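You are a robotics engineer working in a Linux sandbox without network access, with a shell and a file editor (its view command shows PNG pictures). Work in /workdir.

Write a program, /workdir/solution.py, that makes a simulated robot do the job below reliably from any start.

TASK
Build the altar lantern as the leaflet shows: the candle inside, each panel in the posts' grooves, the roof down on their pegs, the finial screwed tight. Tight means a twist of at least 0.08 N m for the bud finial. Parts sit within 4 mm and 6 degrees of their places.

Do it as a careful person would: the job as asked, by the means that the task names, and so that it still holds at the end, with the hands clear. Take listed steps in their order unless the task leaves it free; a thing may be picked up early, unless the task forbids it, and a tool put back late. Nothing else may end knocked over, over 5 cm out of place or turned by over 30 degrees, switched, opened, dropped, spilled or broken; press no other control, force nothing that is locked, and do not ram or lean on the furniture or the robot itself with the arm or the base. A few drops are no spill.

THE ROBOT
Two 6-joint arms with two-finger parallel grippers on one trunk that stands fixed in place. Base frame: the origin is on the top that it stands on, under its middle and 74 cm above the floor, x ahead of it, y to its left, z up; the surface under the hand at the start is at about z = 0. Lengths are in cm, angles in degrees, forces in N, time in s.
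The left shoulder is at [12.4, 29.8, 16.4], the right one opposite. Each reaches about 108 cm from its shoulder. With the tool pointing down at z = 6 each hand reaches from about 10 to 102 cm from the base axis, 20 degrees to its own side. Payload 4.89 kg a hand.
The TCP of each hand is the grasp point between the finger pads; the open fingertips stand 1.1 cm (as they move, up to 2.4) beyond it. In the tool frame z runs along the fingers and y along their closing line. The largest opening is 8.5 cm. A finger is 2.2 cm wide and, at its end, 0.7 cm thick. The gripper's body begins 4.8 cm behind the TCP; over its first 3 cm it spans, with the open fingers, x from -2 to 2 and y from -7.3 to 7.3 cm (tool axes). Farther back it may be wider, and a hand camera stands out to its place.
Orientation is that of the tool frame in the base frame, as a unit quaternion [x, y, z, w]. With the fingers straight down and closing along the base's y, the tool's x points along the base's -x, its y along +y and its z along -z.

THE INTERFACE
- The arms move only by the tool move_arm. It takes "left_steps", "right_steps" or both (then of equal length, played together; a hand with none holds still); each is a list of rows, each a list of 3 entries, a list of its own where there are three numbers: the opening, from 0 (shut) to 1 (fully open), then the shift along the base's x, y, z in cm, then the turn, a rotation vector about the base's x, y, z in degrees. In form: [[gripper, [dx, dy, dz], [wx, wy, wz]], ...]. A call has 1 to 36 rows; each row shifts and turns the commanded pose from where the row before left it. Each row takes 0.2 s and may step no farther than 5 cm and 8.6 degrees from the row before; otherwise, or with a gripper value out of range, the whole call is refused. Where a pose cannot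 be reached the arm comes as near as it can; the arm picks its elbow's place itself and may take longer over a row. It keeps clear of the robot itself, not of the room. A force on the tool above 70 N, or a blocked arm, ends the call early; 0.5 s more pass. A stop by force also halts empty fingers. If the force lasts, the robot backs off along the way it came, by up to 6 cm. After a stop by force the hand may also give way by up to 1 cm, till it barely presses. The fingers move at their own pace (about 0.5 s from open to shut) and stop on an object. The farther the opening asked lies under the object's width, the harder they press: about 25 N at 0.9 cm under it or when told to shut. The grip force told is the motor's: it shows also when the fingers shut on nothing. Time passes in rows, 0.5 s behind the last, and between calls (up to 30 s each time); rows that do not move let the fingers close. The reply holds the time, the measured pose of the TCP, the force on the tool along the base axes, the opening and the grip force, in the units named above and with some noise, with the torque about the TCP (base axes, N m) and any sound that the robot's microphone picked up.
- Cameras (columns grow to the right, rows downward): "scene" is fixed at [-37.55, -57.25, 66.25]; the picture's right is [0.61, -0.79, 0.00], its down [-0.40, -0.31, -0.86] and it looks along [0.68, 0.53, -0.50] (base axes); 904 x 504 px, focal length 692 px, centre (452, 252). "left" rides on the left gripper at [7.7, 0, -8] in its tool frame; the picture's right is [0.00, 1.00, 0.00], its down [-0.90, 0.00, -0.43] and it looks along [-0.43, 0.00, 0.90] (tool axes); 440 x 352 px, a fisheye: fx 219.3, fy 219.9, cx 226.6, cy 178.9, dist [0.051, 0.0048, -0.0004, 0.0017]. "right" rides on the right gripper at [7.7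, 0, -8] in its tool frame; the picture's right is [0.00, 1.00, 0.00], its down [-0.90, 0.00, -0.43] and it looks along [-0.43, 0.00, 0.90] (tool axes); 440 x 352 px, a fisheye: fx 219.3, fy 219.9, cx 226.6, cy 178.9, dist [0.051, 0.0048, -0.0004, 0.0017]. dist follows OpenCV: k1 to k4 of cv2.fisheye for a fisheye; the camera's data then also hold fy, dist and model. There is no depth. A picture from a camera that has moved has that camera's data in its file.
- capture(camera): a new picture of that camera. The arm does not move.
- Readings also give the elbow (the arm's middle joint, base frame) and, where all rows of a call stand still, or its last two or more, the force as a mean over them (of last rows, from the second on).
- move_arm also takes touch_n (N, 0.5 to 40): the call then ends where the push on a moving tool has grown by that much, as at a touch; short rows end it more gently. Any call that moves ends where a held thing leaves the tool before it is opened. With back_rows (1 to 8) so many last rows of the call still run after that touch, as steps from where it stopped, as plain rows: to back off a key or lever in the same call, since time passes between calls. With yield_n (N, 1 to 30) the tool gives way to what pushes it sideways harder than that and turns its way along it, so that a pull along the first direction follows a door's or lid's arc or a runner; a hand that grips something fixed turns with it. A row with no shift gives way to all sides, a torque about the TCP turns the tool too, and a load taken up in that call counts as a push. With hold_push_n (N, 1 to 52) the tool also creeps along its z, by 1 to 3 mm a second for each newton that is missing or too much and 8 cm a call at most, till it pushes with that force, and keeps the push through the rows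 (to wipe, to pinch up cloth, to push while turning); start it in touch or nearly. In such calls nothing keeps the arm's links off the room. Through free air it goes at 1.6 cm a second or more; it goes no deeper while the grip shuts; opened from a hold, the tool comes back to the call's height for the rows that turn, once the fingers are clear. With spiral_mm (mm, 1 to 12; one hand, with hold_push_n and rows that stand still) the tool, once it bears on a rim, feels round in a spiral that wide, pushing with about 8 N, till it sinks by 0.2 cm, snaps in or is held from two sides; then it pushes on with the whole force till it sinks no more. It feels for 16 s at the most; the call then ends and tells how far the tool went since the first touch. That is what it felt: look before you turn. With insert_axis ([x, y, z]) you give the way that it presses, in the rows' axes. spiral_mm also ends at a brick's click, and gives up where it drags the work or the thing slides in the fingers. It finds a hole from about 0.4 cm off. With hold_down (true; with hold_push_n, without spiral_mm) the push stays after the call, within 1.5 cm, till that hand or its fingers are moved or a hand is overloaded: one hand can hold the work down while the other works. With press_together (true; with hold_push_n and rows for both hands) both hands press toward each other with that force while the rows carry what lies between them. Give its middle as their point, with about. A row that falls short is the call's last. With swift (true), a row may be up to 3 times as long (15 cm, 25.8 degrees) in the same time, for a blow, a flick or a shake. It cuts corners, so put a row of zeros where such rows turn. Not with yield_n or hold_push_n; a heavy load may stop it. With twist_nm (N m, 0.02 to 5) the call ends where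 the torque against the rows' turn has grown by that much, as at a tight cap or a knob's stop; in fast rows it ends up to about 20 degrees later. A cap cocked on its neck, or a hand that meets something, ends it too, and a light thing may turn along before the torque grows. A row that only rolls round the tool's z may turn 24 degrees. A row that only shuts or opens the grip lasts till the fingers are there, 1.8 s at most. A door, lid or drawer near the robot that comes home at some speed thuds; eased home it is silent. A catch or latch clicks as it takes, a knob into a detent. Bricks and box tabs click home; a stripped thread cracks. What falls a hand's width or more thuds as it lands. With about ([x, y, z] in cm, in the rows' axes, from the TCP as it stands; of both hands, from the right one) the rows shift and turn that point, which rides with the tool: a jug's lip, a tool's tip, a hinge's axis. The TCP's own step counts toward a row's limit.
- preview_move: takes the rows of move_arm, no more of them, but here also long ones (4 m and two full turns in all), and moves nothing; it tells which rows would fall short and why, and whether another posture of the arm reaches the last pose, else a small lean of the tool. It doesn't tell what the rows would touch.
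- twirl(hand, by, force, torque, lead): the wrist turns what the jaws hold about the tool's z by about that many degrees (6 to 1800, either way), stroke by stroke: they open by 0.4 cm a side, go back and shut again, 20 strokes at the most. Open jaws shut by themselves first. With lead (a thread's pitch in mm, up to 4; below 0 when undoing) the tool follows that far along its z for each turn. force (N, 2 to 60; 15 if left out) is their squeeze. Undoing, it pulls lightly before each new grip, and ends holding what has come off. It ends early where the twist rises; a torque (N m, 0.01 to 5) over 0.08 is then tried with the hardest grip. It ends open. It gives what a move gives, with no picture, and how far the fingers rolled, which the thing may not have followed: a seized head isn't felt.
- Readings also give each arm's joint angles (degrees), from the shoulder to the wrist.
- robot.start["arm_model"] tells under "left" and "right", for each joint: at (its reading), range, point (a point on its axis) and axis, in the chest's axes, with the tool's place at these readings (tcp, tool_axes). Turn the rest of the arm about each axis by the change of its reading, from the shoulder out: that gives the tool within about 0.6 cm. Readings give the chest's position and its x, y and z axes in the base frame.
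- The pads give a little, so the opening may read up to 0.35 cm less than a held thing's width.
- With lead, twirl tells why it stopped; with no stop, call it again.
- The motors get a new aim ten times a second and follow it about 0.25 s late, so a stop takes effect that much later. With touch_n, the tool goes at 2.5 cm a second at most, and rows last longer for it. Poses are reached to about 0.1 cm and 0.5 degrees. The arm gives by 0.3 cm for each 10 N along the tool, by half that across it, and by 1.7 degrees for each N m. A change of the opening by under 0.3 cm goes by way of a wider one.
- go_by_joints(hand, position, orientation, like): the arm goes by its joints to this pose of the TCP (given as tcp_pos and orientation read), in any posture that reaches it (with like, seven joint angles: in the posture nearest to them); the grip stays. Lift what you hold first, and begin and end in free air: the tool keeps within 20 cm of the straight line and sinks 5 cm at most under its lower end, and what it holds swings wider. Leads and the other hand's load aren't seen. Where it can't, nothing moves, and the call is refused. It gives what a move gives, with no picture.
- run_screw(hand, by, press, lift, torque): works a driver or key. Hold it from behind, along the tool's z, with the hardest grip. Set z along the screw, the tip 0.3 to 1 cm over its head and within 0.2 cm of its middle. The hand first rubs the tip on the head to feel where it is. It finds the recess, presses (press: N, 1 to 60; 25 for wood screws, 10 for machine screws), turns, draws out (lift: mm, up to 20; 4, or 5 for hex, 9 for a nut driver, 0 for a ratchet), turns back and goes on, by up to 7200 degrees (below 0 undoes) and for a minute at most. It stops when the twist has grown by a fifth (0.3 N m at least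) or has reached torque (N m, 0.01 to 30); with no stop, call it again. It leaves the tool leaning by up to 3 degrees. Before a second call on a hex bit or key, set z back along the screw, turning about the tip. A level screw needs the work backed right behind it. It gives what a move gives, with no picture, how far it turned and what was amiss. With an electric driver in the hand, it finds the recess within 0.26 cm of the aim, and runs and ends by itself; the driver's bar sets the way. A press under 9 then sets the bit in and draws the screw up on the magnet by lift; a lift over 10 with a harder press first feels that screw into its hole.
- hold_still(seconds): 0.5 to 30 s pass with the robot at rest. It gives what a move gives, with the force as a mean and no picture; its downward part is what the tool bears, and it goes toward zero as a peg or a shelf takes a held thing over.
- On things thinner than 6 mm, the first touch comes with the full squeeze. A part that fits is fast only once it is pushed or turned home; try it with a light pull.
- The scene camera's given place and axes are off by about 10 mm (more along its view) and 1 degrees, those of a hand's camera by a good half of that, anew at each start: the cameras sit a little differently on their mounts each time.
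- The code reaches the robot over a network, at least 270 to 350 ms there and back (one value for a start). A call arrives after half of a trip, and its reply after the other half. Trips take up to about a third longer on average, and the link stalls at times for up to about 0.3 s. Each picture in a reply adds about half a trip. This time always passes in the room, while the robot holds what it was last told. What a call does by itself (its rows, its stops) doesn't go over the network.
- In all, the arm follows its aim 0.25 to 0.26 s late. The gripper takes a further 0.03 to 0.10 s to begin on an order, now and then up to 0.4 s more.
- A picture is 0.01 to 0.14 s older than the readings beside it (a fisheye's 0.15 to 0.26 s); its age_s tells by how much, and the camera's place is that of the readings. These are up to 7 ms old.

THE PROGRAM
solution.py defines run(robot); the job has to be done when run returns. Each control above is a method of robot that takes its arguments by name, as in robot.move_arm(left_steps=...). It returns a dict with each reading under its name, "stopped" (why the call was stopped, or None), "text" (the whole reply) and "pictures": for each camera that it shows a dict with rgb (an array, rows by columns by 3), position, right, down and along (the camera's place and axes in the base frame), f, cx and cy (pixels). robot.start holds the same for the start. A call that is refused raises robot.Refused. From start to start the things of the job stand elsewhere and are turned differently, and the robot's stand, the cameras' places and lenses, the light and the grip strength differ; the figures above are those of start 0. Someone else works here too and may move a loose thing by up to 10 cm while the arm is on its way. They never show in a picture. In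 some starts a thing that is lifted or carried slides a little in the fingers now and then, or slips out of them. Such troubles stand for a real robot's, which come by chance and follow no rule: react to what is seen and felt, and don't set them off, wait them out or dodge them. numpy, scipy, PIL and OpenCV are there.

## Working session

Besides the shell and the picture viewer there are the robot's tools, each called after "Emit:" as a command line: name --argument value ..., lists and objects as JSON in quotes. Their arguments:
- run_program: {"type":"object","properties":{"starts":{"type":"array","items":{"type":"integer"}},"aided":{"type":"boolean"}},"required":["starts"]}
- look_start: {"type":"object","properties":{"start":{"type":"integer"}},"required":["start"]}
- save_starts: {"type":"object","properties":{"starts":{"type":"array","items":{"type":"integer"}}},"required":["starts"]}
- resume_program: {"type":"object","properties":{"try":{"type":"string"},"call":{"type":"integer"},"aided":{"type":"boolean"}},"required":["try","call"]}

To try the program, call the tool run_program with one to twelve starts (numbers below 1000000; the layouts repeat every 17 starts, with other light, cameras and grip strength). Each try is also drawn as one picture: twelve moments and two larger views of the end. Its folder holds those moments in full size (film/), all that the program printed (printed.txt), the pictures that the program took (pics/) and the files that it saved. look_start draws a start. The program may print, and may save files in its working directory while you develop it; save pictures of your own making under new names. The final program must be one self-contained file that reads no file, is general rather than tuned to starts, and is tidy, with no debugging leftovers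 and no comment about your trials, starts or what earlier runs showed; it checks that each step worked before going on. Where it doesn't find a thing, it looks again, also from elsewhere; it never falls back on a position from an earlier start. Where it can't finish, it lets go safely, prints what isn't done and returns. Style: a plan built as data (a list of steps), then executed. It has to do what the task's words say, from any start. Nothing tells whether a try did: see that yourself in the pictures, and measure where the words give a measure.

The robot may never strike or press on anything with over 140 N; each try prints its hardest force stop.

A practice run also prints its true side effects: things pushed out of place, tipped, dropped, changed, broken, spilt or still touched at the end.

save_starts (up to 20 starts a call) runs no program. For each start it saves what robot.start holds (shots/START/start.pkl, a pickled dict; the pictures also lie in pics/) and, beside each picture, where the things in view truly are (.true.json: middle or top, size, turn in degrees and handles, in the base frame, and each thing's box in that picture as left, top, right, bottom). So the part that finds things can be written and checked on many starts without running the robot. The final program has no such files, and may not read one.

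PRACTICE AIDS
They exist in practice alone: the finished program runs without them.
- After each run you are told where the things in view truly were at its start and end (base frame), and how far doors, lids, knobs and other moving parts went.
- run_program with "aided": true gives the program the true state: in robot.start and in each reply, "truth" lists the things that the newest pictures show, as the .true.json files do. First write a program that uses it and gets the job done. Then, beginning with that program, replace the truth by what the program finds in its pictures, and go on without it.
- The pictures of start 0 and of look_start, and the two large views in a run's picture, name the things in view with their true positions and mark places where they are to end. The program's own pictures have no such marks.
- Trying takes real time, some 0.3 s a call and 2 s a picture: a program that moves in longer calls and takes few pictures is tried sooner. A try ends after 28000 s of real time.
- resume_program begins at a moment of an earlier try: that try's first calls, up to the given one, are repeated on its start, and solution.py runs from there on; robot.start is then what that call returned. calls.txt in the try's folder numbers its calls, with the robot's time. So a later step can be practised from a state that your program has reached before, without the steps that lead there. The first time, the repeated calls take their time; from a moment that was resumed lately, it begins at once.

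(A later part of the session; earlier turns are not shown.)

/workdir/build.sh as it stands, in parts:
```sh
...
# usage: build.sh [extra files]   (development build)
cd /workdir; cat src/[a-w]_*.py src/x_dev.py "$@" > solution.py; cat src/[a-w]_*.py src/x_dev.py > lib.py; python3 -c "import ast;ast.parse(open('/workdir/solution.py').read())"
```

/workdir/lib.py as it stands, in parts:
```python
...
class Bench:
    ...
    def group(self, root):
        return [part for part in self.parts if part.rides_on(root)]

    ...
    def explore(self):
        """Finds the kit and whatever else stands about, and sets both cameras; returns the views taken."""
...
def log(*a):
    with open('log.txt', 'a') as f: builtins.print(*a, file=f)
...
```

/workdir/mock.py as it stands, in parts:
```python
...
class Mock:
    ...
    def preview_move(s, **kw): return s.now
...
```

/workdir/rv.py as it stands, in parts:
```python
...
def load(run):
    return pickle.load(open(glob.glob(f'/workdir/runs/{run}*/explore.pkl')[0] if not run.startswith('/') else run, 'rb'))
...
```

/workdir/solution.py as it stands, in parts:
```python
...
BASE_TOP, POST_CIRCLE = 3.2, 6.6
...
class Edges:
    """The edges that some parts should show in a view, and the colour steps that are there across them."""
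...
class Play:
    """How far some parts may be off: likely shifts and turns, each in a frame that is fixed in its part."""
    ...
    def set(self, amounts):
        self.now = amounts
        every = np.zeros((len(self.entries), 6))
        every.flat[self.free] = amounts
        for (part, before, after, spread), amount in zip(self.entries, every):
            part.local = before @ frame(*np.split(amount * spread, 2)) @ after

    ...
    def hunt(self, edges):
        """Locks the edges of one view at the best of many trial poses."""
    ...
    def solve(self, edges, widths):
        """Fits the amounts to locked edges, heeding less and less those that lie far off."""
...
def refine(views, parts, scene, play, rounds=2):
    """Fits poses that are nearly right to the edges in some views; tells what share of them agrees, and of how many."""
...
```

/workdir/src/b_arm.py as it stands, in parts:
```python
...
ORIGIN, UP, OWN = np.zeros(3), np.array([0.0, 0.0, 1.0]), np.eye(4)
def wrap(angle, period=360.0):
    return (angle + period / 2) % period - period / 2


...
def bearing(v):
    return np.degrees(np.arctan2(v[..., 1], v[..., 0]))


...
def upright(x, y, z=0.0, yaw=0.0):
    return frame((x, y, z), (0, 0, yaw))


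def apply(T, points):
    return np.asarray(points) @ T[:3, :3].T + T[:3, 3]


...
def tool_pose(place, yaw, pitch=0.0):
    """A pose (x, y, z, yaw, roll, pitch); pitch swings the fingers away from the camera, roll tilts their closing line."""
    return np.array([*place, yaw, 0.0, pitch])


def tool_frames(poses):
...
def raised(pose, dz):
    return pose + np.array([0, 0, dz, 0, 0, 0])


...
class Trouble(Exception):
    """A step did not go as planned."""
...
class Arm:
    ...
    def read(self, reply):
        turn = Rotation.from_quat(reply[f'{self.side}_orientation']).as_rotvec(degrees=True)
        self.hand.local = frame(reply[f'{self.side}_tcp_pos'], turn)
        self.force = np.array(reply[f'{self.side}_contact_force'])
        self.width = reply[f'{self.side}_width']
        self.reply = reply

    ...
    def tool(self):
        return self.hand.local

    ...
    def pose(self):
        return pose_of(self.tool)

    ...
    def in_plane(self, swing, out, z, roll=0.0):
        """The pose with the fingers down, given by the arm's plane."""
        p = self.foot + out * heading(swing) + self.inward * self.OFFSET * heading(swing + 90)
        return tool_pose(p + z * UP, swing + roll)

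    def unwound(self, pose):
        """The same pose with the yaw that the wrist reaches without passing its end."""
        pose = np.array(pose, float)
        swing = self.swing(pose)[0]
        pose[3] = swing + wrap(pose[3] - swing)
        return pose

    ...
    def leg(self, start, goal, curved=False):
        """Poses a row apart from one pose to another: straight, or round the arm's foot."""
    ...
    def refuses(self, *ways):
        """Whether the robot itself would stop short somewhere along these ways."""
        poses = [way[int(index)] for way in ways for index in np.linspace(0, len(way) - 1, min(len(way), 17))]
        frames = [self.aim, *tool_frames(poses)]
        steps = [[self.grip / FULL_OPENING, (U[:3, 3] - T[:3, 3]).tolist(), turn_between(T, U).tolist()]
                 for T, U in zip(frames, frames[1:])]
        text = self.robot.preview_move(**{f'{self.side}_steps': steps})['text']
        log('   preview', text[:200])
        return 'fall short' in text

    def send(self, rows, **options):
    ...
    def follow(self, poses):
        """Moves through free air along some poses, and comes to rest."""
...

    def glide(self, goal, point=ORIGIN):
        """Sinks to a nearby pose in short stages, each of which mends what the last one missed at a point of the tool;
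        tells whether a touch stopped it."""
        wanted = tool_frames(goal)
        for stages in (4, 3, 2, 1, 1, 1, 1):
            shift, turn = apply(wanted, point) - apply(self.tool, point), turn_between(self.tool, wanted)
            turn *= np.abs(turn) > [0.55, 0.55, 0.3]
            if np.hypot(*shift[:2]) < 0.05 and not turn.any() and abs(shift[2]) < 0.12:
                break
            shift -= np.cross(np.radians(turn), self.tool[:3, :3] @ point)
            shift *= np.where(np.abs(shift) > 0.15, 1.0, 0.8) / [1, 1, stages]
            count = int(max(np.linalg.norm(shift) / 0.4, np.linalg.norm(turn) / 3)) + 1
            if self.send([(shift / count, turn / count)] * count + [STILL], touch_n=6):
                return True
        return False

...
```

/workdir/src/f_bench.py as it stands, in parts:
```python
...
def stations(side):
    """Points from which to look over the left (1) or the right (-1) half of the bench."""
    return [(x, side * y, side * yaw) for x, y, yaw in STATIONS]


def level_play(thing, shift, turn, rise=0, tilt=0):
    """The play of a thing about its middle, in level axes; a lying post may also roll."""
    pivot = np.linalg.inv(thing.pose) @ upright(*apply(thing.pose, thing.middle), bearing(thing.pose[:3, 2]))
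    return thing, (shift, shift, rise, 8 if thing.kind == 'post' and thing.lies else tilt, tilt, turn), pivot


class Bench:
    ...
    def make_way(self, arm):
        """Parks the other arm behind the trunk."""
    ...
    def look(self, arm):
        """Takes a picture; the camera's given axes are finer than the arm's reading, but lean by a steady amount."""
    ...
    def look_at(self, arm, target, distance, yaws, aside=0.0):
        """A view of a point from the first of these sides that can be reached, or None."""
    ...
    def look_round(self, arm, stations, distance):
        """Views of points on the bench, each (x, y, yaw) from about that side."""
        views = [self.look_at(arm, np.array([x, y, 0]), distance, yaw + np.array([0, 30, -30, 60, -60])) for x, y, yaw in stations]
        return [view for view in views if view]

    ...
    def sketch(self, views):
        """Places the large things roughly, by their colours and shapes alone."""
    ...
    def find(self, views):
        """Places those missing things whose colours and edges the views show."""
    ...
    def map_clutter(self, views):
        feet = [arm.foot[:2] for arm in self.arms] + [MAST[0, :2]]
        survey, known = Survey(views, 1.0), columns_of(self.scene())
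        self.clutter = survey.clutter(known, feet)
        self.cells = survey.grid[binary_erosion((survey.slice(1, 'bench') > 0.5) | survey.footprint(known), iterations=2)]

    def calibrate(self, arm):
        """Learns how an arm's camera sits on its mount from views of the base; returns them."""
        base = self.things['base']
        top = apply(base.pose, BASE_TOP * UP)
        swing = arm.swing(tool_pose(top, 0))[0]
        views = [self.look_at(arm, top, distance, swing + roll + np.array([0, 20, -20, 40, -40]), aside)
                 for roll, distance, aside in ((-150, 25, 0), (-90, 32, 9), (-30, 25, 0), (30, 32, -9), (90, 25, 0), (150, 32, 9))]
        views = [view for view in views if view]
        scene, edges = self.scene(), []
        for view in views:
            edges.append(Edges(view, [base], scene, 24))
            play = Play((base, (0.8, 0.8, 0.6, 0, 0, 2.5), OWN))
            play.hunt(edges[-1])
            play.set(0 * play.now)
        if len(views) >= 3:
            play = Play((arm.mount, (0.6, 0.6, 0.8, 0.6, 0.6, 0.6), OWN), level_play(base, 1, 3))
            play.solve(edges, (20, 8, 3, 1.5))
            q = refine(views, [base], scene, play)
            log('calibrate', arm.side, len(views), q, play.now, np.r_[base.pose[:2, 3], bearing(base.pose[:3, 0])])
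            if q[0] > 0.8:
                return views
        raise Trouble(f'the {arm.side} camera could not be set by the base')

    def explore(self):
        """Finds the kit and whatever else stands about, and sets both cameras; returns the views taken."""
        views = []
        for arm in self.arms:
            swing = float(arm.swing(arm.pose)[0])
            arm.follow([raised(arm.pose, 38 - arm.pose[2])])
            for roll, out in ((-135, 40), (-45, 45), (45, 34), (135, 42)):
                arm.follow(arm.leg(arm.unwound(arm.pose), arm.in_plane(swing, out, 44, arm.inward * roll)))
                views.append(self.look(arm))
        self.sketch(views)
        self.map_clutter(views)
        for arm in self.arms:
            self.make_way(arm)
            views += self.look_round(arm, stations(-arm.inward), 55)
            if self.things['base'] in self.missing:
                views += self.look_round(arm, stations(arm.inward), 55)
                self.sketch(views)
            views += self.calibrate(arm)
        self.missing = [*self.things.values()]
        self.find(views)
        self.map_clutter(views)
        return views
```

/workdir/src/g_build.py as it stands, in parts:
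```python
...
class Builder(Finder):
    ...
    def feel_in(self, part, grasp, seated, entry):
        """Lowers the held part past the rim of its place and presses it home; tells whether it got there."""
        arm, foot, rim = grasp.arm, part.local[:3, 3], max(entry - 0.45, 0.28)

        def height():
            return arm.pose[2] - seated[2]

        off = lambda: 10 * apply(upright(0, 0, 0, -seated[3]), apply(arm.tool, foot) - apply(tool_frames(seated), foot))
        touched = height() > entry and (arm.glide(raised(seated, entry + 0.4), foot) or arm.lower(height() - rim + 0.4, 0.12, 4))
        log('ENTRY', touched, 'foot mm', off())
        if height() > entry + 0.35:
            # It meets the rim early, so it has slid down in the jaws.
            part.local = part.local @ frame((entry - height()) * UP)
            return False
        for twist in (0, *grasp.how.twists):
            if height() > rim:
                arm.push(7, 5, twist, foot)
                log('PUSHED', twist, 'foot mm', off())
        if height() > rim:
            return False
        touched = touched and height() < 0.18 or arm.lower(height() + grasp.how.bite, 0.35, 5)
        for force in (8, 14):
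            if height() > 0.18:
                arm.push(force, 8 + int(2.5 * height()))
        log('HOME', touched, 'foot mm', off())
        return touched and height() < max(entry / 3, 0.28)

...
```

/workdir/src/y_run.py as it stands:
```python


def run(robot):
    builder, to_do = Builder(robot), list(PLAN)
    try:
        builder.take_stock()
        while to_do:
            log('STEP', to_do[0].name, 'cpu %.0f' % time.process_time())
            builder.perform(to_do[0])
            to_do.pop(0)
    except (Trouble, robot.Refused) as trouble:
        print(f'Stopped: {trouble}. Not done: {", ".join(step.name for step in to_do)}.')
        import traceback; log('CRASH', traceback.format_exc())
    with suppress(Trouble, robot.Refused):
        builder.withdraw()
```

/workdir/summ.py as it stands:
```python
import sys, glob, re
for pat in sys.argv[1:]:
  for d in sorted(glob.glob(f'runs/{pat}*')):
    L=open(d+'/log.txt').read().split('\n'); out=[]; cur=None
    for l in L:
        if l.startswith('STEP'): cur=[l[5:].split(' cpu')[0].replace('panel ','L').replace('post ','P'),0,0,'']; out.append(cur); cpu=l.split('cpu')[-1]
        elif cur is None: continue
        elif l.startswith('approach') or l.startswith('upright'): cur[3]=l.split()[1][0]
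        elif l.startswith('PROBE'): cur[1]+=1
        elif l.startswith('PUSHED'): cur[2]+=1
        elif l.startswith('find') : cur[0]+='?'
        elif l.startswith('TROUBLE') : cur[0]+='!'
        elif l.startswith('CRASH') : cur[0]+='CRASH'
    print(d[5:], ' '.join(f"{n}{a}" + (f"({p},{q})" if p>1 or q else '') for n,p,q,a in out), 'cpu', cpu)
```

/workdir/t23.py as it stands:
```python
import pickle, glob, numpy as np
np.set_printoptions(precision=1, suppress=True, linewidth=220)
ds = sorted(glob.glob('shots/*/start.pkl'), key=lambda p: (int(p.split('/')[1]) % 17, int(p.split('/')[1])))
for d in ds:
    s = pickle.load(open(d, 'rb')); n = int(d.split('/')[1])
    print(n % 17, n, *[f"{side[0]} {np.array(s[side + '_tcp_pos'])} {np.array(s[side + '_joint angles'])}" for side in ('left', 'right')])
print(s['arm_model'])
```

```bash
cd /workdir; python3 t23.py | head -n -1 | awk '$2>=387' | cut -c1-130
```

```text
0 408 l [55.4 43.3 27.8] [-17.2  -1.4   0.  101.5 100.1  90.  -17.2] r [55.5 -8.2 35.1] [21.4 12.6  0.  75.3 87.9 90.  21.4]
1 409 l [51.3 37.  29. ] [-10.7  -7.1   0.  104.9  97.8  90.  -10.7] r [46.8 -8.3 34.2] [24.9  2.6  0.  88.2 90.8 90.  24.9]
2 410 l [49.9 17.  27.2] [ 14.3   0.3   0.  100.7 101.   90.   14.3] r [ 51.3 -28.2  27.1] [  0.5  -4.1   0.  105.  100.9  90.    
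3 411 l [63.5 13.5 27.2] [14.3 19.1  0.  78.5 97.6 90.  14.3] r [ 65.3 -28.2  27.1] [ 0.4 14.6  0.  84.4 99.  90.   0.4]
4 412 l [45.  39.9 34.9] [-17.  -17.1   0.  104.   87.   90.  -16.9] r [ 55.2 -10.2  30.4] [19.6 10.7  0.  84.5 95.3 89.9 19.6]
5 413 l [45.3 46.4 32.6] [-26.2 -16.5   0.  107.   90.5  90.  -26.1] r [38.8  1.3 35.5] [38.6  4.6  0.  83.9 88.6 90.  38.6]
6 414 l [57.5 50.1 27.2] [-23.8   2.5   0.   98.4 100.9  90.  -23.8] r [55.9 -4.4 32.3] [24.6 16.2  0.  74.9 91.1 90.  24.6]
7 415 l [46.3 38.5 28.9] [-14.3 -14.7   0.  111.2  96.4  90.  -14.3] r [55.6 -7.5 32.8] [22.1 13.3  0.  77.9 91.2 90.  22.1]
8 416 l [44.5 42.6 26.7] [-21.3 -17.2   0.  116.2  99.   90.  -21.3] r [47.5 -0.1 33.8] [32.2 11.1  0.  79.  90.2 90.  32.2]
9 400 l [56.9 50.  29.1] [-24.    1.3   0.   96.9  98.2  90.  -24. ] r [55.6 -7.8 32.9] [21.8 13.   0.  78.1 91.1 90.  21.8]
9 417 l [52.  36.1 31.3] [ -9.5  -6.3   0.  100.9  94.6  90.   -9.5] r [ 54.1 -14.8  30.4] [15.4  6.2  0.  89.7 95.9 90.  15.4]
10 401 l [52.7 41.4 26.5] [-15.9  -4.9   0.  106.7 101.8  90.  -15.9] r [55.4 -9.  34.8] [20.7 11.7  0.  76.9 88.6 90.  20.7]
10 418 l [56.2 40.7 32.8] [-14.   -1.    0.   93.7  92.8  90.  -14. ] r [55.2 -9.8 29.6] [20.  11.2  0.  85.2 96.4 89.9 20. ]
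11 402 l [51.5 40.2 30.1] [-14.9  -7.4   0.  103.5  96.2  90.  -14.9] r [38.8  1.9 32.8] [39.1  5.4  0.  87.1 92.5 90.  39.1]
11 419 l [55.4 51.3 29.4] [-26.1  -0.5   0.   98.4  97.8  90.  -26.1] r [47.3 -4.3 26.9] [ 28.5   7.8   0.   93.1 100.9  90.   28.
12 403 l [53.6 40.  33.9] [-13.9  -4.7   0.   95.7  91.   90.  -13.9] r [ 58.6 -10.9  28.5] [18.  14.6  0.  82.5 97.1 90.  18. ]
12 420 l [55.5 31.5 25.3] [ -3.4   1.    0.  102.9 103.9  90.   -3.4] r [ 54.1 -14.9  34.2] [15.4  5.9  0.  84.5 90.4 90.  15.4]
13 387 l [44.5 62.8 33.8] [-46.3 -10.2   0.  100.5  90.3  90.  -46.3] r [56.1  0.1 31.2] [28.2 20.4  0.  70.8 91.3 90.  28.2]
13 404 l [42.1 47.8 29.8] [-30.7 -20.9   0.  114.   93.2  90.  -30.7] r [47.4  2.6 25.8] [ 34.4  14.8   0.   86.2 101.   90.   34.
13 421 l [40.1 51.3 26.3] [-37.5 -22.4   0.  120.1  97.7  90.  -37.5] r [47.5  1.1 31.6] [33.2 12.4  0.  80.7 93.1 90.  33.2]
13 438 l [37.5 47.  25.1] [-33.8 -28.    0.  124.9  96.9  90.  -33.8] r [38.5  5.  31.1] [41.7  8.8  0.  85.7 94.5 90.  41.7]
13 455 l [43.7 54.4 27.1] [-37.9 -15.5   0.  114.4  98.9  90.  -37.9] r [47.5  0.4 25.4] [ 32.6  12.8   0.   89.3 102.2  90.   32.
13 472 l [41.8 59.6 31.6] [-45.8 -15.9   0.  108.1  92.2  90.  -45.8] r [47.1  5.8 25.3] [ 37.   17.9   0.   82.8 100.8  90.   37.
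13 489 l [38.1 51.9 33. ] [-40.7 -25.6   0.  111.9  86.3  90.  -40.7] r [56.1  0.2 31.8] [28.3 20.5  0.  69.7 90.3 90.  28.3]
13 506 l [43.4 48.9 34.9] [-31.1 -18.5   0.  105.   86.5  90.  -31.1] r [38.8  1.4 34.8] [38.7  4.8  0.  84.8 89.6 90.  38.7]
13 523 l [41.5 55.3 25.1] [-41.2 -17.8   0.  118.9 101.2  90.  -41.2] r [47.1  6.2 25. ] [ 37.3  18.4   0.   82.6 101.   90.   37.
13 540 l [49.2 56.3 30.6] [-35.5  -7.4   0.  102.9  95.5  90.  -35.5] r [46.6  9.  30.6] [39.6 20.1  0.  72.1 92.2 90.  39.6]
13 557 l [41.6 45.  32.6] [-26.9 -22.2   0.  110.7  88.5  90.  -26.9] r [38.8  1.4 33.3] [38.6  4.7  0.  87.1 91.8 90.  38.6]
13 574 l [52.  54.8 33.7] [-31.9  -4.5   0.   95.9  91.3  90.  -31.9] r [38.6  4.5 31.5] [41.3  8.2  0.  85.8 94.1 90.  41.3]
13 591 l [17.1 68.5 30. ] [140.6 -91.    0.  101.5  10.4  90.  140.6] r [38.8  2.7 32.7] [39.7  6.2  0.  86.5 92.6 90.  39.7]
13 608 l [36.6 52.7 25.6] [-43.7 -27.2   0.  123.6  96.4  90.  -43.7] r [38.5  5.1 35.3] [41.9  8.7  0.  79.6 88.4 90.  41.9]
13 625 l [39.1 46.5 33.4] [-31.3 -25.7   0.  111.5  85.8  90.  -31.3] r [38.4  5.7 35.3] [42.4  9.4  0.  78.8 88.2 90.  42.4]
13 642 l [44.  47.4 27.6] [-28.5 -17.6   0.  115.   97.5  90.  -28.5] r [38.4  5.9 29.8] [42.5  9.8  0.  86.4 96.3 90.  42.5]
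13 659 l [44.1 59.5 32.2] [-43.3 -12.8   0.  104.9  92.1  90.  -43.3] r [38.3  6.5 30.4] [43.  10.4  0.  84.8 95.2 90.  43. ]
13 676 l [47.3 64.8 30.4] [-45.4  -5.1   0.  101.1  96.1  90.  -45.4] r [47.4  3.  29.9] [34.7 14.4  0.  80.7 95.1 90.  34.7]
13 693 l [15.5 67.  30.5] [141.  -89.6   0.  103.5  13.8  90.  141. ] r [46.6  9.  31.8] [39.6 20.1  0.  70.3 90.4 90.  39.6]
13 710 l [46.5 63.9 28.3] [-45.3  -6.2   0.  105.2  99.   90.  -45.3] r [47.4  2.6 29.3] [34.5 14.2  0.  81.9 96.  90.  34.4]
14 405 l [45.5 32.8 34.7] [ -6.2 -14.8   0.  102.8  88.   90.   -6.1] r [ 53.7 -16.1  26.5] [ 14.1   5.7   0.   96.1 101.8  90.   
15 406 l [55.9  4.3 30.2] [24.7 16.4  0.  77.5 93.9 90.  24.7] r [ 59.7 -41.7  29.6] [-14.1   4.3   0.   93.1  97.4  90.  -14.1]
16 407 l [63.5 13.5 27.2] [14.3 19.1  0.  78.5 97.6 90.  14.3] r [ 65.3 -28.2  27.2] [ 0.4 14.6  0.  84.4 99.  90.   0.4]
```

```bash
cd /workdir; grep -B14 -A40 TROUBLE runs/025_start310/log.txt | cut -c1-230; grep -n "sight base\|STEP\|sight roof" runs/025_start320/log.txt | tail -22
```

```text
   [868] l 2r {'touch_n': 6} pose=[ 39.59 -23.69   9.16 -55.54  -0.05   0.15] miss=[ 0.62  0.47 -0.01] F=[ 0.2 -0.7  0.6] w=4.99 g=0.1  
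   [870] l 5r {'touch_n': 6} pose=[ 39.61 -23.71   6.72 -55.54  -0.05   0.15] miss=[ 0.82  0.27 -0.31] F=[-0.1 -0.5  0.1] w=4.99 g=0.0  
   [871] l 2r {'touch_n': 6} pose=[ 39.6  -23.72   6.58 -55.54  -0.05   0.15] miss=[ 0.51 -0.02  0.21] F=[-0.4 -0.9 -0.1] w=4.99 g=0.1  
   [872] l 2r {'touch_n': 6} pose=[ 39.63 -23.65   6.31 -55.54  -0.05   0.15] miss=[ 0.53  0.4  -0.39] F=[-1.7  0.9  0.6] w=4.99 g=0.1  
   [874] l 2r {'touch_n': 6} pose=[ 39.62 -23.64   6.16 -55.54  -0.05   0.15] miss=[ 0.38  0.78 -0.09] F=[ 0.2 -0.1  0.1] w=4.99 g=0.0  
   [875] l 2r {'touch_n': 6} pose=[ 39.64 -23.66   5.95 -55.54  -0.05   0.15] miss=[ 0.45  0.95 -0.09] F=[-0.6 -0.7  0.1] w=4.99 g=0.1  
   [876] l 2r  pose=[ 39.63 -23.66   5.97 -55.54  -0.05   0.15] miss=[0.35 0.95 0.11] F=[-0.6 -0.2  0.7] w=3.39 g=43.5  
   [879] l 7r  pose=[ 39.67 -23.66   8.96 -55.54  -0.05   0.15] miss=[0.75 0.95 0.01] F=[ 0.2 -0.5 -4.2] w=3.39 g=43.6  
   look #83
held roof [0.9  0.84 0.84 0.29] foot [-0.03  0.01  0.01] turn [-0.01  0.05 -0.12]
travel left [ 37.85  -1.18  23.4  -29.69  -0.01   0.05] room 2.5
   [882] l 14r  pose=[ 39.57 -22.37  25.07 -54.1    0.11   0.46] miss=[  17.16 -211.85   16.7 ] F=[-0.3 -1.1 -0.6] w=2.19 g=0.0 stopped in row 7 (left hand): the held thing left the tool; the commanded pose is now the measured one
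   [883] l 2r  pose=[ 39.49 -22.47  24.95 -54.26  -0.05   0.41] miss=[-0.8 -1.  -1.2] F=[ 0.5  0.3 -0.4] w=5.02 g=0.1  
   [885] l 6r  pose=[ 39.57 -22.43  29.32 -54.26   0.01   0.51] miss=[ 0.   -0.6  -1.55] F=[-0.2  0.3  0.1] w=5.02 g=0.0  
TROUBLE it slipped out of the fingers
   preview every row is in reach
   [889] l 13r  pose=[  46.22  -15.9    28.01 -135.08   -0.09    0.21] miss=[-0.5  -1.01 -0.93] F=[ 0.7 -0.2  0.4] w=5.02 g=0.0  
   look #84
   preview every row is in reach
   [894] l 15r  pose=[ 32.79 -15.92  28.12 -45.03   0.17  -0.19] miss=[-0.16 -1.21  0.17] F=[ 0.  -0.2  0.5] w=5.02 g=0.1  
   look #85
   preview every row is in reach
   [898] l 15r  pose=[ 32.86 -29.35  28.06  45.03   0.02   0.26] miss=[ 0.54 -0.87 -0.43] F=[0.3 0.1 0.2] w=5.02 g=0.0  
   look #86
   preview every row is in reach
   [907] l 35r  pose=[ 48.66 -25.08  28.04 165.07  -0.24  -0.08] miss=[-0.74 -0.85 -0.63] F=[ 0.9 -0.4  0.1] w=5.02 g=0.1  
   look #87
locate seats [1.09, 0.29]
LOCATE roof 1.09 [ 39.75 -23.69   3.04] [0. 0. 1.]
grasps [('l', array([-30.,   0.]), 0, -3.0), ('l', array([-60.,   0.]), 0, -2.9), ('l', array([0., 0.]), 0, -2.9)] 127
approach left [-30.   0.] 0 room 2.5 2.5
   preview every row is in reach
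   [915] l 23r  pose=[ 39.69 -23.87  10.34 -55.54  -0.31  -0.1 ] miss=[ 0.54 -1.85 -0.14] F=[ 0.3 -0.3 -0.2] w=5.02 g=0.1  
   look #88
sight roof 0.85 202 [0.12 0.02 0.   0.   0.   0.13]
sight finial 0.96 45 [-0.01  0.    0.    0.    0.   -0.01]
   [917] l 2r {'touch_n': 6} pose=[ 39.67 -23.77  10.03 -55.54  -0.31  -0.1 ] miss=[-0.35 -1.48 -0.23] F=[ 0.2 -0.5  0.6] w=5.02 g=0.0  
   [918] l 2r {'touch_n': 6} pose=[ 39.78 -23.74   9.71 -55.54  -0.31  -0.1 ] miss=[ 0.07 -1.57 -0.51] F=[-0.4 -0.4 -0.1] w=5.02 g=0.1  
   [919] l 2r {'touch_n': 6} pose=[ 39.72 -23.68   9.44 -55.54  -0.31  -0.1 ] miss=[-0.34 -1.12 -0.43] F=[-0.3  0.2  0.7] w=5.02 g=0.1  
   [920] l 2r {'touch_n': 6} pose=[ 39.78 -23.68   9.12 -55.54  -0.31  -0.1 ] miss=[-0.03 -0.8  -0.76] F=[-0.1  0.2  0.3] w=5.02 g=0.0  
   [922] l 5r {'touch_n': 6} pose=[ 39.82 -23.72   6.82 -55.54  -0.31  -0.1 ] miss=[ 0.37 -1.2  -0.06] F=[-0.9 -0.1  0.3] w=5.02 g=0.1  
   [924] l 2r {'touch_n': 6} pose=[ 39.81 -23.71   6.62 -55.54  -0.31  -0.1 ] miss=[ 0.79 -1.09  0.11] F=[ 0.4 -0.3 -0.5] w=5.02 g=0.0  
   [925] l 2r {'touch_n': 6} pose=[ 39.74 -23.69   6.34 -55.54  -0.31  -0.1 ] miss=[ 0.52 -0.8  -0.45] F=[ 0.6 -0.8 -0.1] w=5.02 g=0.2  
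   [926] l 2r {'touch_n': 6} pose=[ 39.75 -23.7    6.15 -55.54  -0.31  -0.1 ] miss=[ 0.5  -0.65 -0.4 ] F=[-0.1  0.  -0.2] w=5.02 g=0.2  
   [927] l 2r {'touch_n': 6} pose=[ 39.77 -23.81   5.95 -55.54  -0.31  -0.1 ] miss=[ 0.65 -1.58 -0.4 ] F=[-0.6  0.  -0.5] w=5.02 g=0.0  
   [928] l 2r {'touch_n': 6} pose=[ 39.77 -23.72   5.95 -55.54  -0.31  -0.1 ] miss=[ 0.76 -1.39 -0.4 ] F=[-0.6 -0.2 -0.5] w=5.02 g=0.1  
   [930] l 2r  pose=[ 39.76 -23.73   5.96 -55.54  -0.21  -0.15] miss=[ 0.66 -1.49 -0.3 ] F=[-0.9  0.5  2.3] w=3.39 g=43.5  
   [932] l 7r  pose=[ 39.69 -23.65   9.01 -55.54  -0.31  -0.1 ] miss=[-0.04 -0.69  0.2 ] F=[ 0.1 -0.7 -3.3] w=3.39 g=43.7  
   look #89
held roof [0.89 0.83 0.82 0.29] foot [-0.04  0.03  0.01] turn [-0.08 -0.14 -0.06]
travel left [ 37.86  -1.2   23.4  -29.64  -0.08  -0.14] room 2.5
   [937] l 14r  pose=[ 37.84  -1.3   23.39 -29.8   -0.2   -0.3 ] miss=[-0.19 -1.02 -0.1 ] F=[ 0.1 -0.4 -3.9] w=3.39 g=44.4  
   look #90
held roof [0.82 0.76 0.75 0.28] foot [-0.04  0.03  0.01] turn [-0.1  -0.13 -0.04]
sight base 0.00 0 [-0.  0.  0.  0.  0.  0.]
484:sight base 0.81 929 [ 0.01  0.03  0.    0.    0.   -0.03]
486:STEP panel 3 cpu 74
511:sight base 0.90 765 [ 0.02 -0.01  0.    0.    0.    0.18]
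524:sight base 0.84 912 [-0.   -0.01  0.    0.    0.   -0.05]
526:STEP panel 4 cpu 77
550:sight base 0.89 847 [ 0.02  0.02  0.    0.    0.   -0.12]
565:sight base 0.80 960 [ 0.02 -0.01  0.    0.    0.   -0.01]
567:STEP panel 5 cpu 79
590:sight base 0.87 875 [-0.05  0.03  0.    0.    0.    0.04]
604:sight base 0.79 933 [0.01 0.01 0.   0.   0.   0.  ]
606:STEP panel 6 cpu 82
629:sight base 0.81 859 [-0.03 -0.01  0.    0.    0.    0.01]
642:sight base 0.76 944 [-0.02  0.01  0.    0.    0.   -0.03]
644:STEP roof cpu 84
650:sight roof 0.91 199 [-0.04  0.02  0.    0.    0.    0.29]
671:sight base 0.00 0 [ 0.  0.  0.  0.  0. -0.]
687:sight base 0.82 200 [-0.02 -0.06  0.    0.    0.   -0.03]
689:STEP finial on its stud cpu 87
719:sight roof 0.91 184 [ 0.04 -0.07  0.    0.    0.   -0.02]
731:sight roof 0.85 238 [ 0.03 -0.    0.    0.    0.    0.04]
733:STEP finial tight cpu 90
738:sight roof 0.87 238 [-0.01 -0.02  0.    0.    0.    0.03]
```

```bash
cd /workdir; python3 - <<'EOF'
def sub(path, a, b):
    s = open(path).read()
    assert s.count(a) == 1, (path, a, s.count(a))
    open(path, 'w').write(s.replace(a, b))

sub('src/b_arm.py', """    def glide(self, goal, point=ORIGIN):
""", """    def unfold(self):
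        \"\"\"Brings an arm that is bent over backward across its shoulder, and round to the front with its elbow up.\"\"\"
        shoulder = self.reply[f'{self.side}_joint angles'][0]
        if abs(wrap(self.inward * shoulder - self.swing(self.pose)[0])) > 20:
            poses = [self.in_plane(self.inward * angle, 27, 52) for angle in np.linspace(shoulder, -25, 24)]
            T = tool_frames(poses[0])
            self.read(self.robot.go_by_joints(hand=self.side, position=T[:3, 3].tolist(), like=[shoulder, -20, 0, 85, 65, 90, 0],
                                              orientation=Rotation.from_matrix(T[:3, :3]).as_quat().tolist()))
            log('UNFOLD', self.reply['text'])
            self.aim = self.tool.copy()
            self.follow(poses)

    def glide(self, goal, point=ORIGIN):
""")
sub('src/f_bench.py', """        views = []
        for arm in self.arms:
            swing = float(arm.swing(arm.pose)[0])
""", """        views = []
        for arm in self.arms:
            arm.unfold()
        for arm in self.arms:
            swing = float(arm.swing(arm.pose)[0])
""")
EOF
./build.sh src/y_run.py src/z_dev.py
```

```text
(no output)
```

Emit:
run_program --starts '[319]' --aided true

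```text
start 319: the program ran to its end; ended at 1256 s after 582 calls; force stops 0; side effects: none; picture: runs/029_start319/film.png
truly, at the start (base frame, cm): lantern base middle [13.8, 14.8, 2.0], turned -105.0 degrees; battery candle middle [46.8, 13.8, 3.1], turned 22.0 degrees; lantern post middle [27.6, 47.2, 7.0], turned -15.0 degrees; pierced panel middle [43.3, 45.9, 5.4], turned -1.0 degrees; lantern post middle [32.0, 46.0, 7.0], turned -15.0 degrees; pierced panel middle [43.3, 42.9, 5.4], turned -1.0 degrees; lantern post middle [26.4, 42.8, 7.0], turned -15.0 degrees; pierced panel middle [43.2, 39.9, 5.4], turned -1.0 degrees; lantern post middle [30.9, 41.6, 7.0], turned -15.0 degrees; pierced panel middle [43.1, 36.9, 5.4], turned -1.0 degrees; lantern post middle [25.3, 38.5, 7.0], turned -15.0 degrees; pierced panel middle [43.1, 33.9, 5.4], turned -1.0 degrees; lantern post middle [29.7, 37.3, 7.0], turned -15.0 degrees; pierced panel middle [43.0, 30.9, 5.4], turned -1.0 degrees; lantern roof middle [38.7, -3.2, 3.2], turned 24.0 degrees; bud finial middle [25.1, -19.2, 2.1], turned 60.0 degrees
truly, at the end (base frame, cm): lantern base middle [13.8, 14.8, 2.0], turned -105.0 degrees; lantern post middle [9.2, 19.5, 7.8], turned 135.0 degrees; lantern post middle [18.5, 10.1, 7.8], turned -45.0 degrees; pierced panel middle [15.3, 9.3, 8.2], turned 15.0 degrees; lantern post middle [15.5, 21.2, 7.8], turned 75.0 degrees; pierced panel middle [9.8, 10.7, 8.2], turned -45.0 degrees; lantern post middle [12.1, 8.4, 7.8], turned -105.0 degrees; pierced panel middle [8.3, 16.3, 8.2], turned 75.0 degrees; pierced panel middle [12.3, 20.3, 8.2], turned 15.0 degrees; lantern post middle [7.4, 13.1, 7.8], turned -165.0 degrees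; lantern roof middle [13.8, 14.8, 16.5], turned 15.0 degrees; bud finial middle [13.8, 14.8, 20.6], turned 78.0 degrees
```

```bash
cd /workdir; head -24 runs/029_start319/log.txt | cut -c1-250; python3 summ.py 029; grep -h "approach\|upright\|travel" runs/029_start319/log.txt | awk '{print $1,$2,$(NF-1),$NF}' | sort | uniq -c | sort -k4 -n | head -30
```

```text
UNFOLD t: 3.6
left_tcp_pos: [-23.39, 35.07, 52.02]
left_orientation: [0.941, 0.34, 0.001, -0.001]
left_contact_force: [0.2, -0.3, -1.2]
left_wrist_torque: [-0.01, 0.02, 0.01]
left_width: 8.52
left_gripper_force: 0.0
left_joint angles: [140.3, -22.5, 0.0, 80.8, 58.1, 89.9, 0.0]
left_elbow: [18.19, 53.05, 55.77]
right_tcp_pos: [38.71, 2.95, 34.46]
right_orientation: [0.0, 1.0, 0.0, 0.0]
right_contact_force: [-0.1, 0.4, -0.4]
right_wrist_torque: [0.0, 0.01, -0.01]
right_width: 8.54
right_gripper_force: 0.0
right_joint angles: [40.0, 6.4, 0.0, 83.6, 90.0, 90.0, 40.0]
right_elbow: [9.5, -38.6, 58.47]
chest position: [-0.0, -0.01, 16.41]
chest axes: [[1.0, 0.0001, 0.0], [-0.0001, 1.0, 0.0], [0.0, 0.0, 1.0]]
   [10] l 26r  pose=[36.22 41.46 51.85 24.96  0.17  0.27] miss=[ 0.87  1.94 -1.5 ] F=[0.7 0.2 0.1] w=8.52 g=0.1  
   [11] r 3r  pose=[38.71  2.91 37.99  0.    0.    0.  ] miss=[ 0.  -0.2 -0.1] F=[ 0.7  0.3 -0.6] w=8.54 g=0.0  
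   [15] r 16r  pose=[ 28.02  -6.12  43.97 -95.11   0.01   0.16] miss=[-0.13 -0.94 -0.3 ] F=[-0.6 -0.7  0.2] w=8.54 g=0.2  
   look #0
   [20] r 16r  pose=[31.84 -2.97 43.94 -5.04 -0.01 -0.23] miss=[-0.24 -1.57 -0.6 ] F=[-0.4  0.7 -0.5] w=8.54 g=0.0  
029_start319 candlel(1,1) P1r P2l(1,3) P3l P4r P5l P6l L1r L2r L3r L4l L5l L6l roofl finial on its studl finial tightl cpu  76
      1 travel left room 1.0
      1 travel right room 1.2
      1 travel right room 2.4
      2 travel left room 0.8
      2 travel right room 1.4
      3 travel left room 0.6
      5 travel right room 2.5
      9 travel left room 2.5
      2 approach left 0.6 0.8
      3 approach left 0.6 0.6
      1 approach left 0.8 1.0
      1 approach right 2.5 1.2
      1 approach right 2.5 1.4
      1 approach right 2.5 1.5
      1 upright left 2.5 10.6
      2 approach right 2.5 2.5
      4 approach left 2.5 2.5
```

View /workdir/runs/029_start319/film.png

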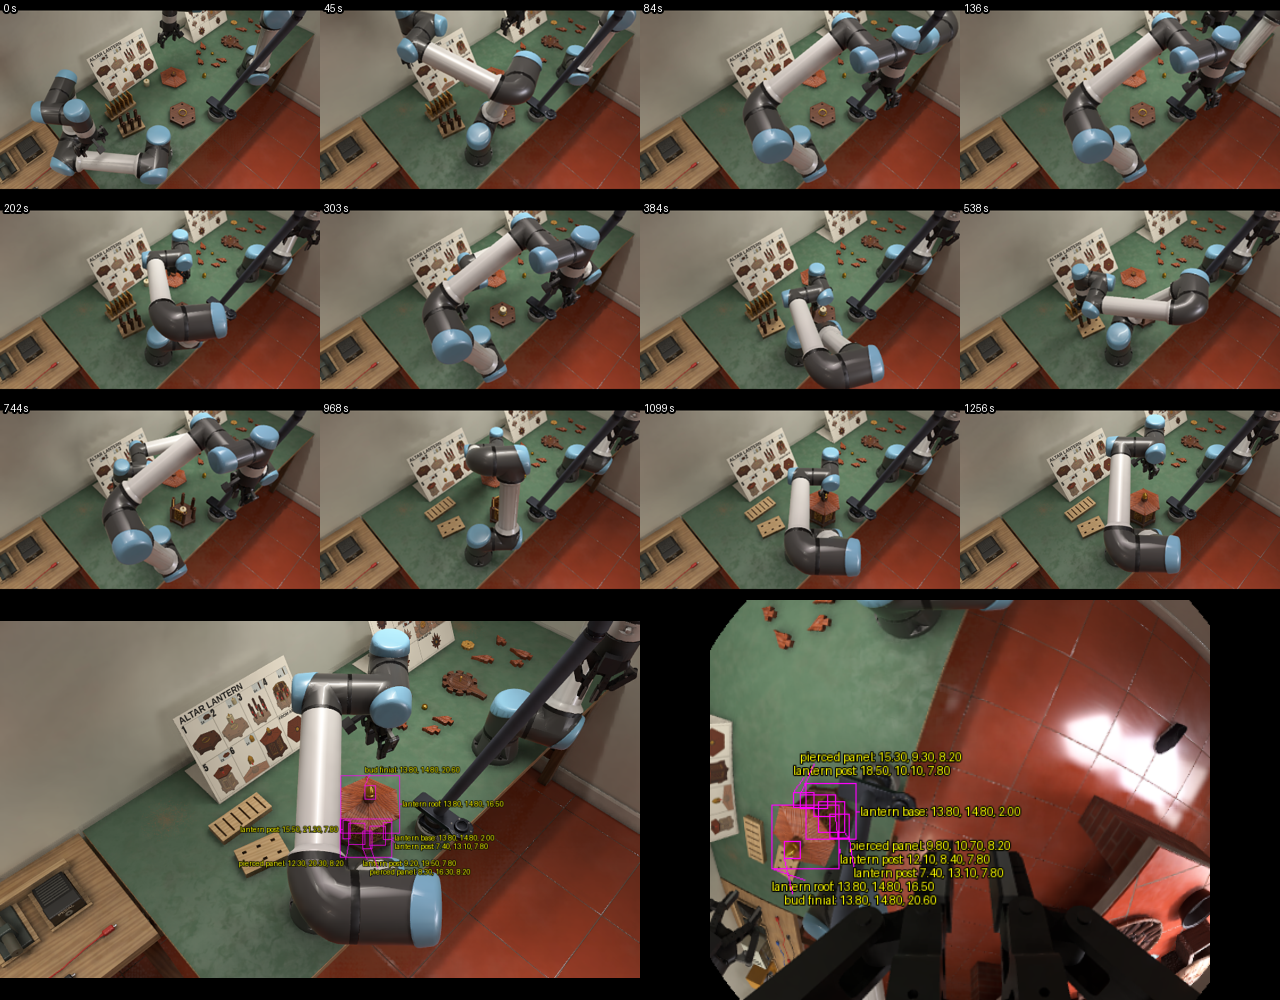

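```bash
cd /workdir; cat > moved.py <<'EOF'
import sys, glob, pickle, numpy as np, re
np.set_printoptions(precision=1, suppress=True)
for pat in sys.argv[1:]:
  for d in sorted(glob.glob(f'runs/{pat}*')):
    try:
        O = pickle.load(open(d + '/explore.pkl', 'rb')); L = open(d + '/log.txt').read().split('\n')
    except Exception as e: continue
    step, at = 'explore', {}
    for l in L:
        if l.startswith('STEP'): step = l[5:].split(' cpu')[0]
        m = re.match(r'\s+look #(\d+)', l)
        if m: at[int(m.group(1))] = step
    last, out = {}, []
    for i, o in enumerate(O):
        if not isinstance(o, dict): break
        for t in o.get('truth') or []:
            n = t['name']
            if n in ('lantern post', 'pierced panel') or 'middle' not in t: continue
            p = np.array(t['middle'])
            if n in last and np.linalg.norm(p - last[n][1]) > 1.0 and abs(p[2] - last[n][1][2]) < 0.1:
                out.append(f"{n} {last[n][1][:2]}->{p[:2]} #{last[n][0]}-{i} {at.get(i)}")
            last[n] = (i, p)
    print(d[5:], out)
EOF
python3 moved.py 01 02 | grep -v "\[\]$"; python3 moved.py 01 02 | wc -l
```

```text
74
```

```bash
cd /workdir; python3 - <<'EOF'
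import pickle
O=pickle.load(open('runs/025_start314/explore.pkl','rb'))
print(O[5]['truth'][:2] if O[5]['truth'] else None)
print(O[0].keys())
EOF
grep -l "^find" runs/02*/log.txt | head -0; python3 summ.py 01 02 | grep "?" | cut -c1-200
```

```text
[{'name': 'lantern base', 'centre': [29.1, 1.2, 2.0], 'size': [17.4, 15.1, 4.0], 'yaw': -166.0, 'tilt': 0, 'foot_top_z': [0.0, 4.0]}, {'name': 'battery candle', 'centre': [29.2, -39.0, 3.1], 'size': [3.8, 3.8, 6.2], 'yaw': -85.0, 'tilt': 0, 'foot_top_z': [0.0, 6.2]}]
dict_keys(['side', 'pic', 'tool', 'width', 'arms', 'mount', 'truth', 'clutter', 'cells', 'lost', 'seats', 'missing', 'parts'])Traceback (most recent call last):
  File "/workdir/summ.py", line 14, in <module>
    print(d[5:], ' '.join(f"{n}{a}" + (f"({p},{q})" if p>1 or q else '') for n,p,q,a in out), 'cpu', cpu)
                                                                                                     ^^^
NameError: name 'cpu' is not defined
```

```bash
cd /workdir; sed -i "s/'middle'/'centre'/g" moved.py; sed -i "s/out=\[\]; cur=None/out=[]; cur=None; cpu=''/" summ.py; python3 moved.py 01 02 | grep -v "\[\]$"
```

```text
018_start1 ['battery candle [ 12.6 -24.7]->[ 17.2 -15.9] #29-30 candle']
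018_start6 ['battery candle [ 19.7 -36.9]->[ 20.4 -45.5] #29-30 candle']
019_start34 ['battery candle [10.8 10.6]->[3.5 7.8] #29-30 candle']
020_start44 ['bud finial [ 16.2 -28.5]->[ 26.1 -27.1] #73-74 finial on its stud']
020_start49 ['battery candle [ 33.  -10.7]->[ 40.1 -10.4] #29-30 candle']
020_start50 ['lantern roof [ 37.5 -16.1]->[ 32.4 -16. ] #28-29 candle']
025_start314 ['lantern roof [ 32.  -21.2]->[ 28.9 -27. ] #29-30 candle']
```

```bash
cd /workdir; grep -h "^calibrate" runs/02*/log.txt | sed 's/np.float64//g' | awk '{print $2,$3,substr($4,2,4)}' | sort | uniq -c; grep -h "^sketch" runs/02*/log.txt | awk '{print $2, ($3=="rack"?$4:$3)}' | sort | uniq -c | awk '{k=$2; if(!(k in m)){m[k]=$3}; M[k]=$3} END{for(k in m) print k, m[k], M[k]}'; grep -h "^find" runs/02*/log.txt | sed 's/array//g' | grep "candle\|finial" | cut -c1-150 | head -70
```

```text
     38 left 6 (0.9
     38 right 6 (0.9
base 0.59 0.82
panel 0.42 0.67
roof 0.79 0.87
post 0.39 0.64
find candle [(0.88, 1.0, ([ 24.48, -10.97,   0.  ]))]
find finial [(0.81, 0.96, ([ 22.82, -26.66,   0.  ]))]
find candle [(0.91, 1.0, ([ 14.44, -11.57,   0.  ]))]
find finial [(0.74, 0.98, ([37.31, -7.82,  0.  ]))]
find candle [(0.89, 0.99, ([14.68, -5.34,  0.  ]))]
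find finial [(0.8, 0.98, ([ 16.11, -20.49,   0.  ]))]
find candle [(0.86, 1.0, ([ 29.22, -38.99,   0.  ]))]
find finial [(0.78, 0.95, ([ 11.92, -29.09,   0.  ]))]
find candle [(0.84, 1.0, ([ 16.82, -33.47,   0.  ]))]
find finial [(0.79, 0.95, ([ 15.91, -26.59,   0.  ]))]
find candle [(0.74, 0.97, ([22.96, -4.03,  0.  ]))]
find finial [(0.77, 0.98, ([ 16.19, -28.52,   0.  ]))]
find finial [(0.67, 1.0, ([ 26.13, -27.17,   0.  ]))]
find candle [(0.9, 1.0, ([9.11, 3.9 , 0.  ]))]
find finial [(0.78, 0.96, ([  8.24, -14.12,   0.  ]))]
find candle [(0.83, 1.0, ([ 18.32, -25.97,   0.  ]))]
find finial [(0.73, 0.95, ([ 17.18, -32.79,   0.  ]))]
find candle [(0.9, 0.96, ([46.82, 13.83,  0.  ]))]
find finial [(0.71, 0.91, ([ 25.11, -19.2 ,   0.  ]))]
find candle [(0.9, 0.99, ([ 37.01, -44.76,   0.  ]))]
find finial [(0.82, 0.97, ([ 11.51, -25.65,   0.  ]))]
find candle [(0.9, 1.0, ([ 33.03, -10.68,   0.  ]))]
find finial [(0.8, 1.0, ([ 20.93, -42.52,   0.  ]))]
find candle [(0.91, 0.99, ([ 40.13, -10.34,   0.  ]))]
find candle [(0.93, 0.99, ([ 20.86, -24.6 ,   0.  ]))]
find finial [(0.83, 0.99, ([ 8.41, -4.7 ,  0.  ]))]
find candle [(0.92, 1.0, ([9.12, 3.93, 1.31]))]
find finial [(0.77, 0.96, ([  8.22, -14.11,   0.2 ]))]
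find candle [(0.92, 0.99, ([ 20.84, -24.61,  -1.5 ]))]
find finial [(0.84, 0.98, ([ 8.39, -4.7 , -0.9 ]))]
find candle [(0.92, 1.0, ([ 9.13,  3.92, -0.52]))]
find finial [(0.8, 0.95, ([  8.26, -14.11,   0.23]))]
find candle [(0.92, 1.0, ([ 9.12,  3.9 , -0.25]))]
find finial [(0.82, 0.98, ([  8.25, -14.1 ,  -0.07]))]
find candle [(0.81, 1.0, ([ 18.35, -26.  ,   0.15]))]
find finial [(0.74, 0.95, ([ 17.22, -32.83,   0.27]))]
find candle [(0.89, 0.98, ([46.83, 13.8 , -0.09]))]
find finial [(0.73, 0.99, ([ 25.12, -19.25,  -0.25]))]
find candle [(0.88, 0.99, ([ 37.01, -44.71,  -0.05]))]
find finial [(0.83, 0.98, ([ 11.52, -25.63,   0.44]))]
find candle [(0.91, 1.0, ([ 33.03, -10.69,  -0.64]))]
find finial [(0.81, 1.0, ([ 20.96, -42.55,   0.02]))]
find candle [(0.84, 1.0, ([ 20.88, -24.64,  -1.2 ]))]
find finial [(0.84, 0.99, ([ 8.42, -4.7 , -0.35]))]
find candle [(0.84, 0.94, ([10.82, 10.63, -0.57]))]
find finial [(0.78, 1.0, ([32.61, -4.09, -1.05]))]
find candle [(0.86, 1.0, ([ 12.59, -24.64,   0.34]))]
find finial [(0.78, 0.98, ([26.94,  1.05, -0.89]))]
find candle [(0.86, 0.95, ([10.8 , 10.63, -0.31]))]
find finial [(0.79, 1.0, ([32.58, -4.08, -0.98]))]
find candle [(0.9, 0.98, ([ 14.4 , -11.59,   0.01]))]
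find finial [(0.73, 0.98, ([37.31, -7.88,  0.68]))]
find finial [(0.8, 0.99, ([37.29, -7.84, -0.49]))]
find finial [(0.8, 0.99, ([37.27, -7.83, -0.41]))]
find finial [(0.8, 0.99, ([37.28, -7.84, -0.6 ]))]
find candle [(0.91, 1.0, ([21.31,  5.88, -0.07]))]
find finial [(0.83, 0.97, ([ 20.37, -10.66,   0.46]))]
find candle [(0.91, 1.0, ([ 24.47, -10.98,   0.26]))]
find finial [(0.79, 0.96, ([ 22.84, -26.62,  -0.28]))]
find candle [(0.81, 1.0, ([  5.55, -22.31,  -0.76]))]
find finial [(0.75, 1.0, ([ 29.05, -32.66,  -0.06]))]
find candle [(0.88, 1.0, ([ 19.67, -36.87,  -0.58]))]
find finial [(0.77, 0.98, ([  4.75, -19.99,   0.3 ]))]
find candle [(0.91, 1.0, ([14.67, -5.3 ,  2.38]))]
find finial [(0.81, 0.99, ([ 16.09, -20.5 ,  -0.67]))]
find candle [(0.87, 1.0, ([ 29.19, -38.98,   0.13]))]
find finial [(0.8, 0.9, ([ 11.92, -29.08,   0.37]))]
find candle [(0.8, 1.0, ([ 16.8 , -33.52,  -0.12]))]
find finial [(0.77, 0.86, ([ 15.87, -26.64,  -0.22]))]
find candle [(0.9, 1.0, ([22.97, -4.08,  1.36]))]
```

```bash
cd /workdir; python3 - <<'EOF'
def sub(path, a, b):
    s = open(path).read()
    assert s.count(a) == 1, (path, a, s.count(a))
    open(path, 'w').write(s.replace(a, b))

s = open('src/f_bench.py').read()
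i = s.index('    def calibrate(self, arm):')
s = s[:i] + '''    def set_camera(self, arm):
        """Learns how an arm's camera sits on its mount from views of the base; returns them, or none if they disagree."""
        base = self.things['base']
        top = apply(base.pose, BASE_TOP * UP)
        swing = arm.swing(tool_pose(top, 0))[0]
        views = [self.look_at(arm, top, distance, swing + roll + np.array([0, 20, -20, 40, -40]), aside)
                 for roll, distance, aside in ((-150, 25, 0), (-90, 32, 9), (-30, 25, 0), (30, 32, -9), (90, 25, 0), (150, 32, 9))]
        views = [view for view in views if view]
        scene, edges = self.scene(), []
        for view in views:
            edges.append(Edges(view, [base], scene, 24))
            play = Play((base, (0.8, 0.8, 0.6, 0, 0, 2.5), OWN))
            play.hunt(edges[-1])
            play.set(0 * play.now)
        if len(views) >= 3:
            play = Play((arm.mount, (0.6, 0.6, 0.8, 0.6, 0.6, 0.6), OWN), level_play(base, 1, 3))
            play.solve(edges, (20, 8, 3, 1.5))
            share, _ = refine(views, [base], scene, play)
            log('calibrate', arm.side, len(views), round(share, 2), play.now, np.r_[base.pose[:2, 3], bearing(base.pose[:3, 0])])
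            if share > 0.8:
                return views
            play.set(0 * play.now)
        return []

    def calibrate(self, arm):
        """Sets an arm's camera, looking for the base anew while that fails; returns the views that served."""
        base = self.things['base']
        for distance in (55, 48, 40):
            if base in self.missing:
                self.sketch(self.look_round(arm, stations(1) + stations(-1), distance))
            if base not in self.missing:
                views = self.set_camera(arm)
                if views:
                    return views
                self.missing.append(base)
        raise Trouble(f'the {arm.side} camera does not show the base')

    def explore(self):
        """Finds the kit and whatever else stands about, and sets both cameras; returns the views taken."""
        views = []
        for arm in self.arms:
            arm.unfold()
        for arm in self.arms:
            swing = float(arm.swing(arm.pose)[0])
            arm.follow([raised(arm.pose, 38 - arm.pose[2])])
            for roll, out in ((-135, 40), (-45, 45), (45, 34), (135, 42)):
                arm.follow(arm.leg(arm.unwound(arm.pose), arm.in_plane(swing, out, 44, arm.inward * roll)))
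                views.append(self.look(arm))
        self.sketch(views)
        self.map_clutter(views)
        for arm in self.arms:
            self.make_way(arm)
            views += self.look_round(arm, stations(-arm.inward), 55) + self.calibrate(arm)
        self.missing = [*self.things.values()]
        self.find(views)
        self.map_clutter(views)
        return views
'''
open('src/f_bench.py', 'w').write(s)

sub('src/g_build.py', """        off = lambda: 10 * apply(upright(0, 0, 0, -seated[3]), apply(arm.tool, foot) - apply(tool_frames(seated), foot))
""", "")
s = open('src/g_build.py').read().replace("off())", "foot_off(arm, seated, foot))")
open('src/g_build.py', 'w').write(s)
open('src/x_dev.py', 'a').write("""def foot_off(arm, seated, foot): return 10 * apply(upright(0, 0, 0, -seated[3]), apply(arm.tool, foot) - apply(tool_frames(seated), foot))
import traceback
""")
sub('src/y_run.py', "        import traceback; log('CRASH', traceback.format_exc())\n", "        log('CRASH', traceback.format_exc())\n")
sub('src/b_arm.py', """        text = self.robot.preview_move(**{f'{self.side}_steps': steps})['text']
        log('   preview', text[:200])
        return 'fall short' in text
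""", """        preview = self.robot.preview_move(**{f'{self.side}_steps': steps})
        log('   preview', preview['text'][:200])
        return 'fall short' in preview['text']
""")
EOF
cat > final.sh <<'EOF'
#!/bin/bash
cd /workdir; cat src/[a-w]_*.py src/y_run.py | grep -vE '^\s*(log|trace|keep)\(' > solution.py
python3 -c "import ast;ast.parse(open('/workdir/solution.py').read())"; wc solution.py; grep -nE '\b(log|trace|keep|six|dump|truth|pickle)\b' solution.py
EOF
chmod +x final.sh; ./final.sh; awk 'length>130' solution.py | wc -l; python3 -m pyflakes solution.py 2>&1 | head
```

```text
 1649  9943 83729 solution.py
634:        keep = ((depth[:len(points)] > distance - 0.08) & (contrast > 0.004) & view.shows(self.pixels)
637:            setattr(self, name, getattr(self, name)[keep])
640:        if keep.any():
641:            probe = (probe / np.sum(step * probe, 1, keepdims=True).clip(1e-6))[keep]
647:            shaded = (np.array(crease) & (distance < 14))[keep]
753:    red, green, blue = np.moveaxis(np.log(np.asarray(rgb, np.float32) + 0.03), -1, 0)
874:            total, count = total + seen * np.log(shown.clip(0.05, 1)), count + seen
11
python3.13: No module named pyflakes
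```

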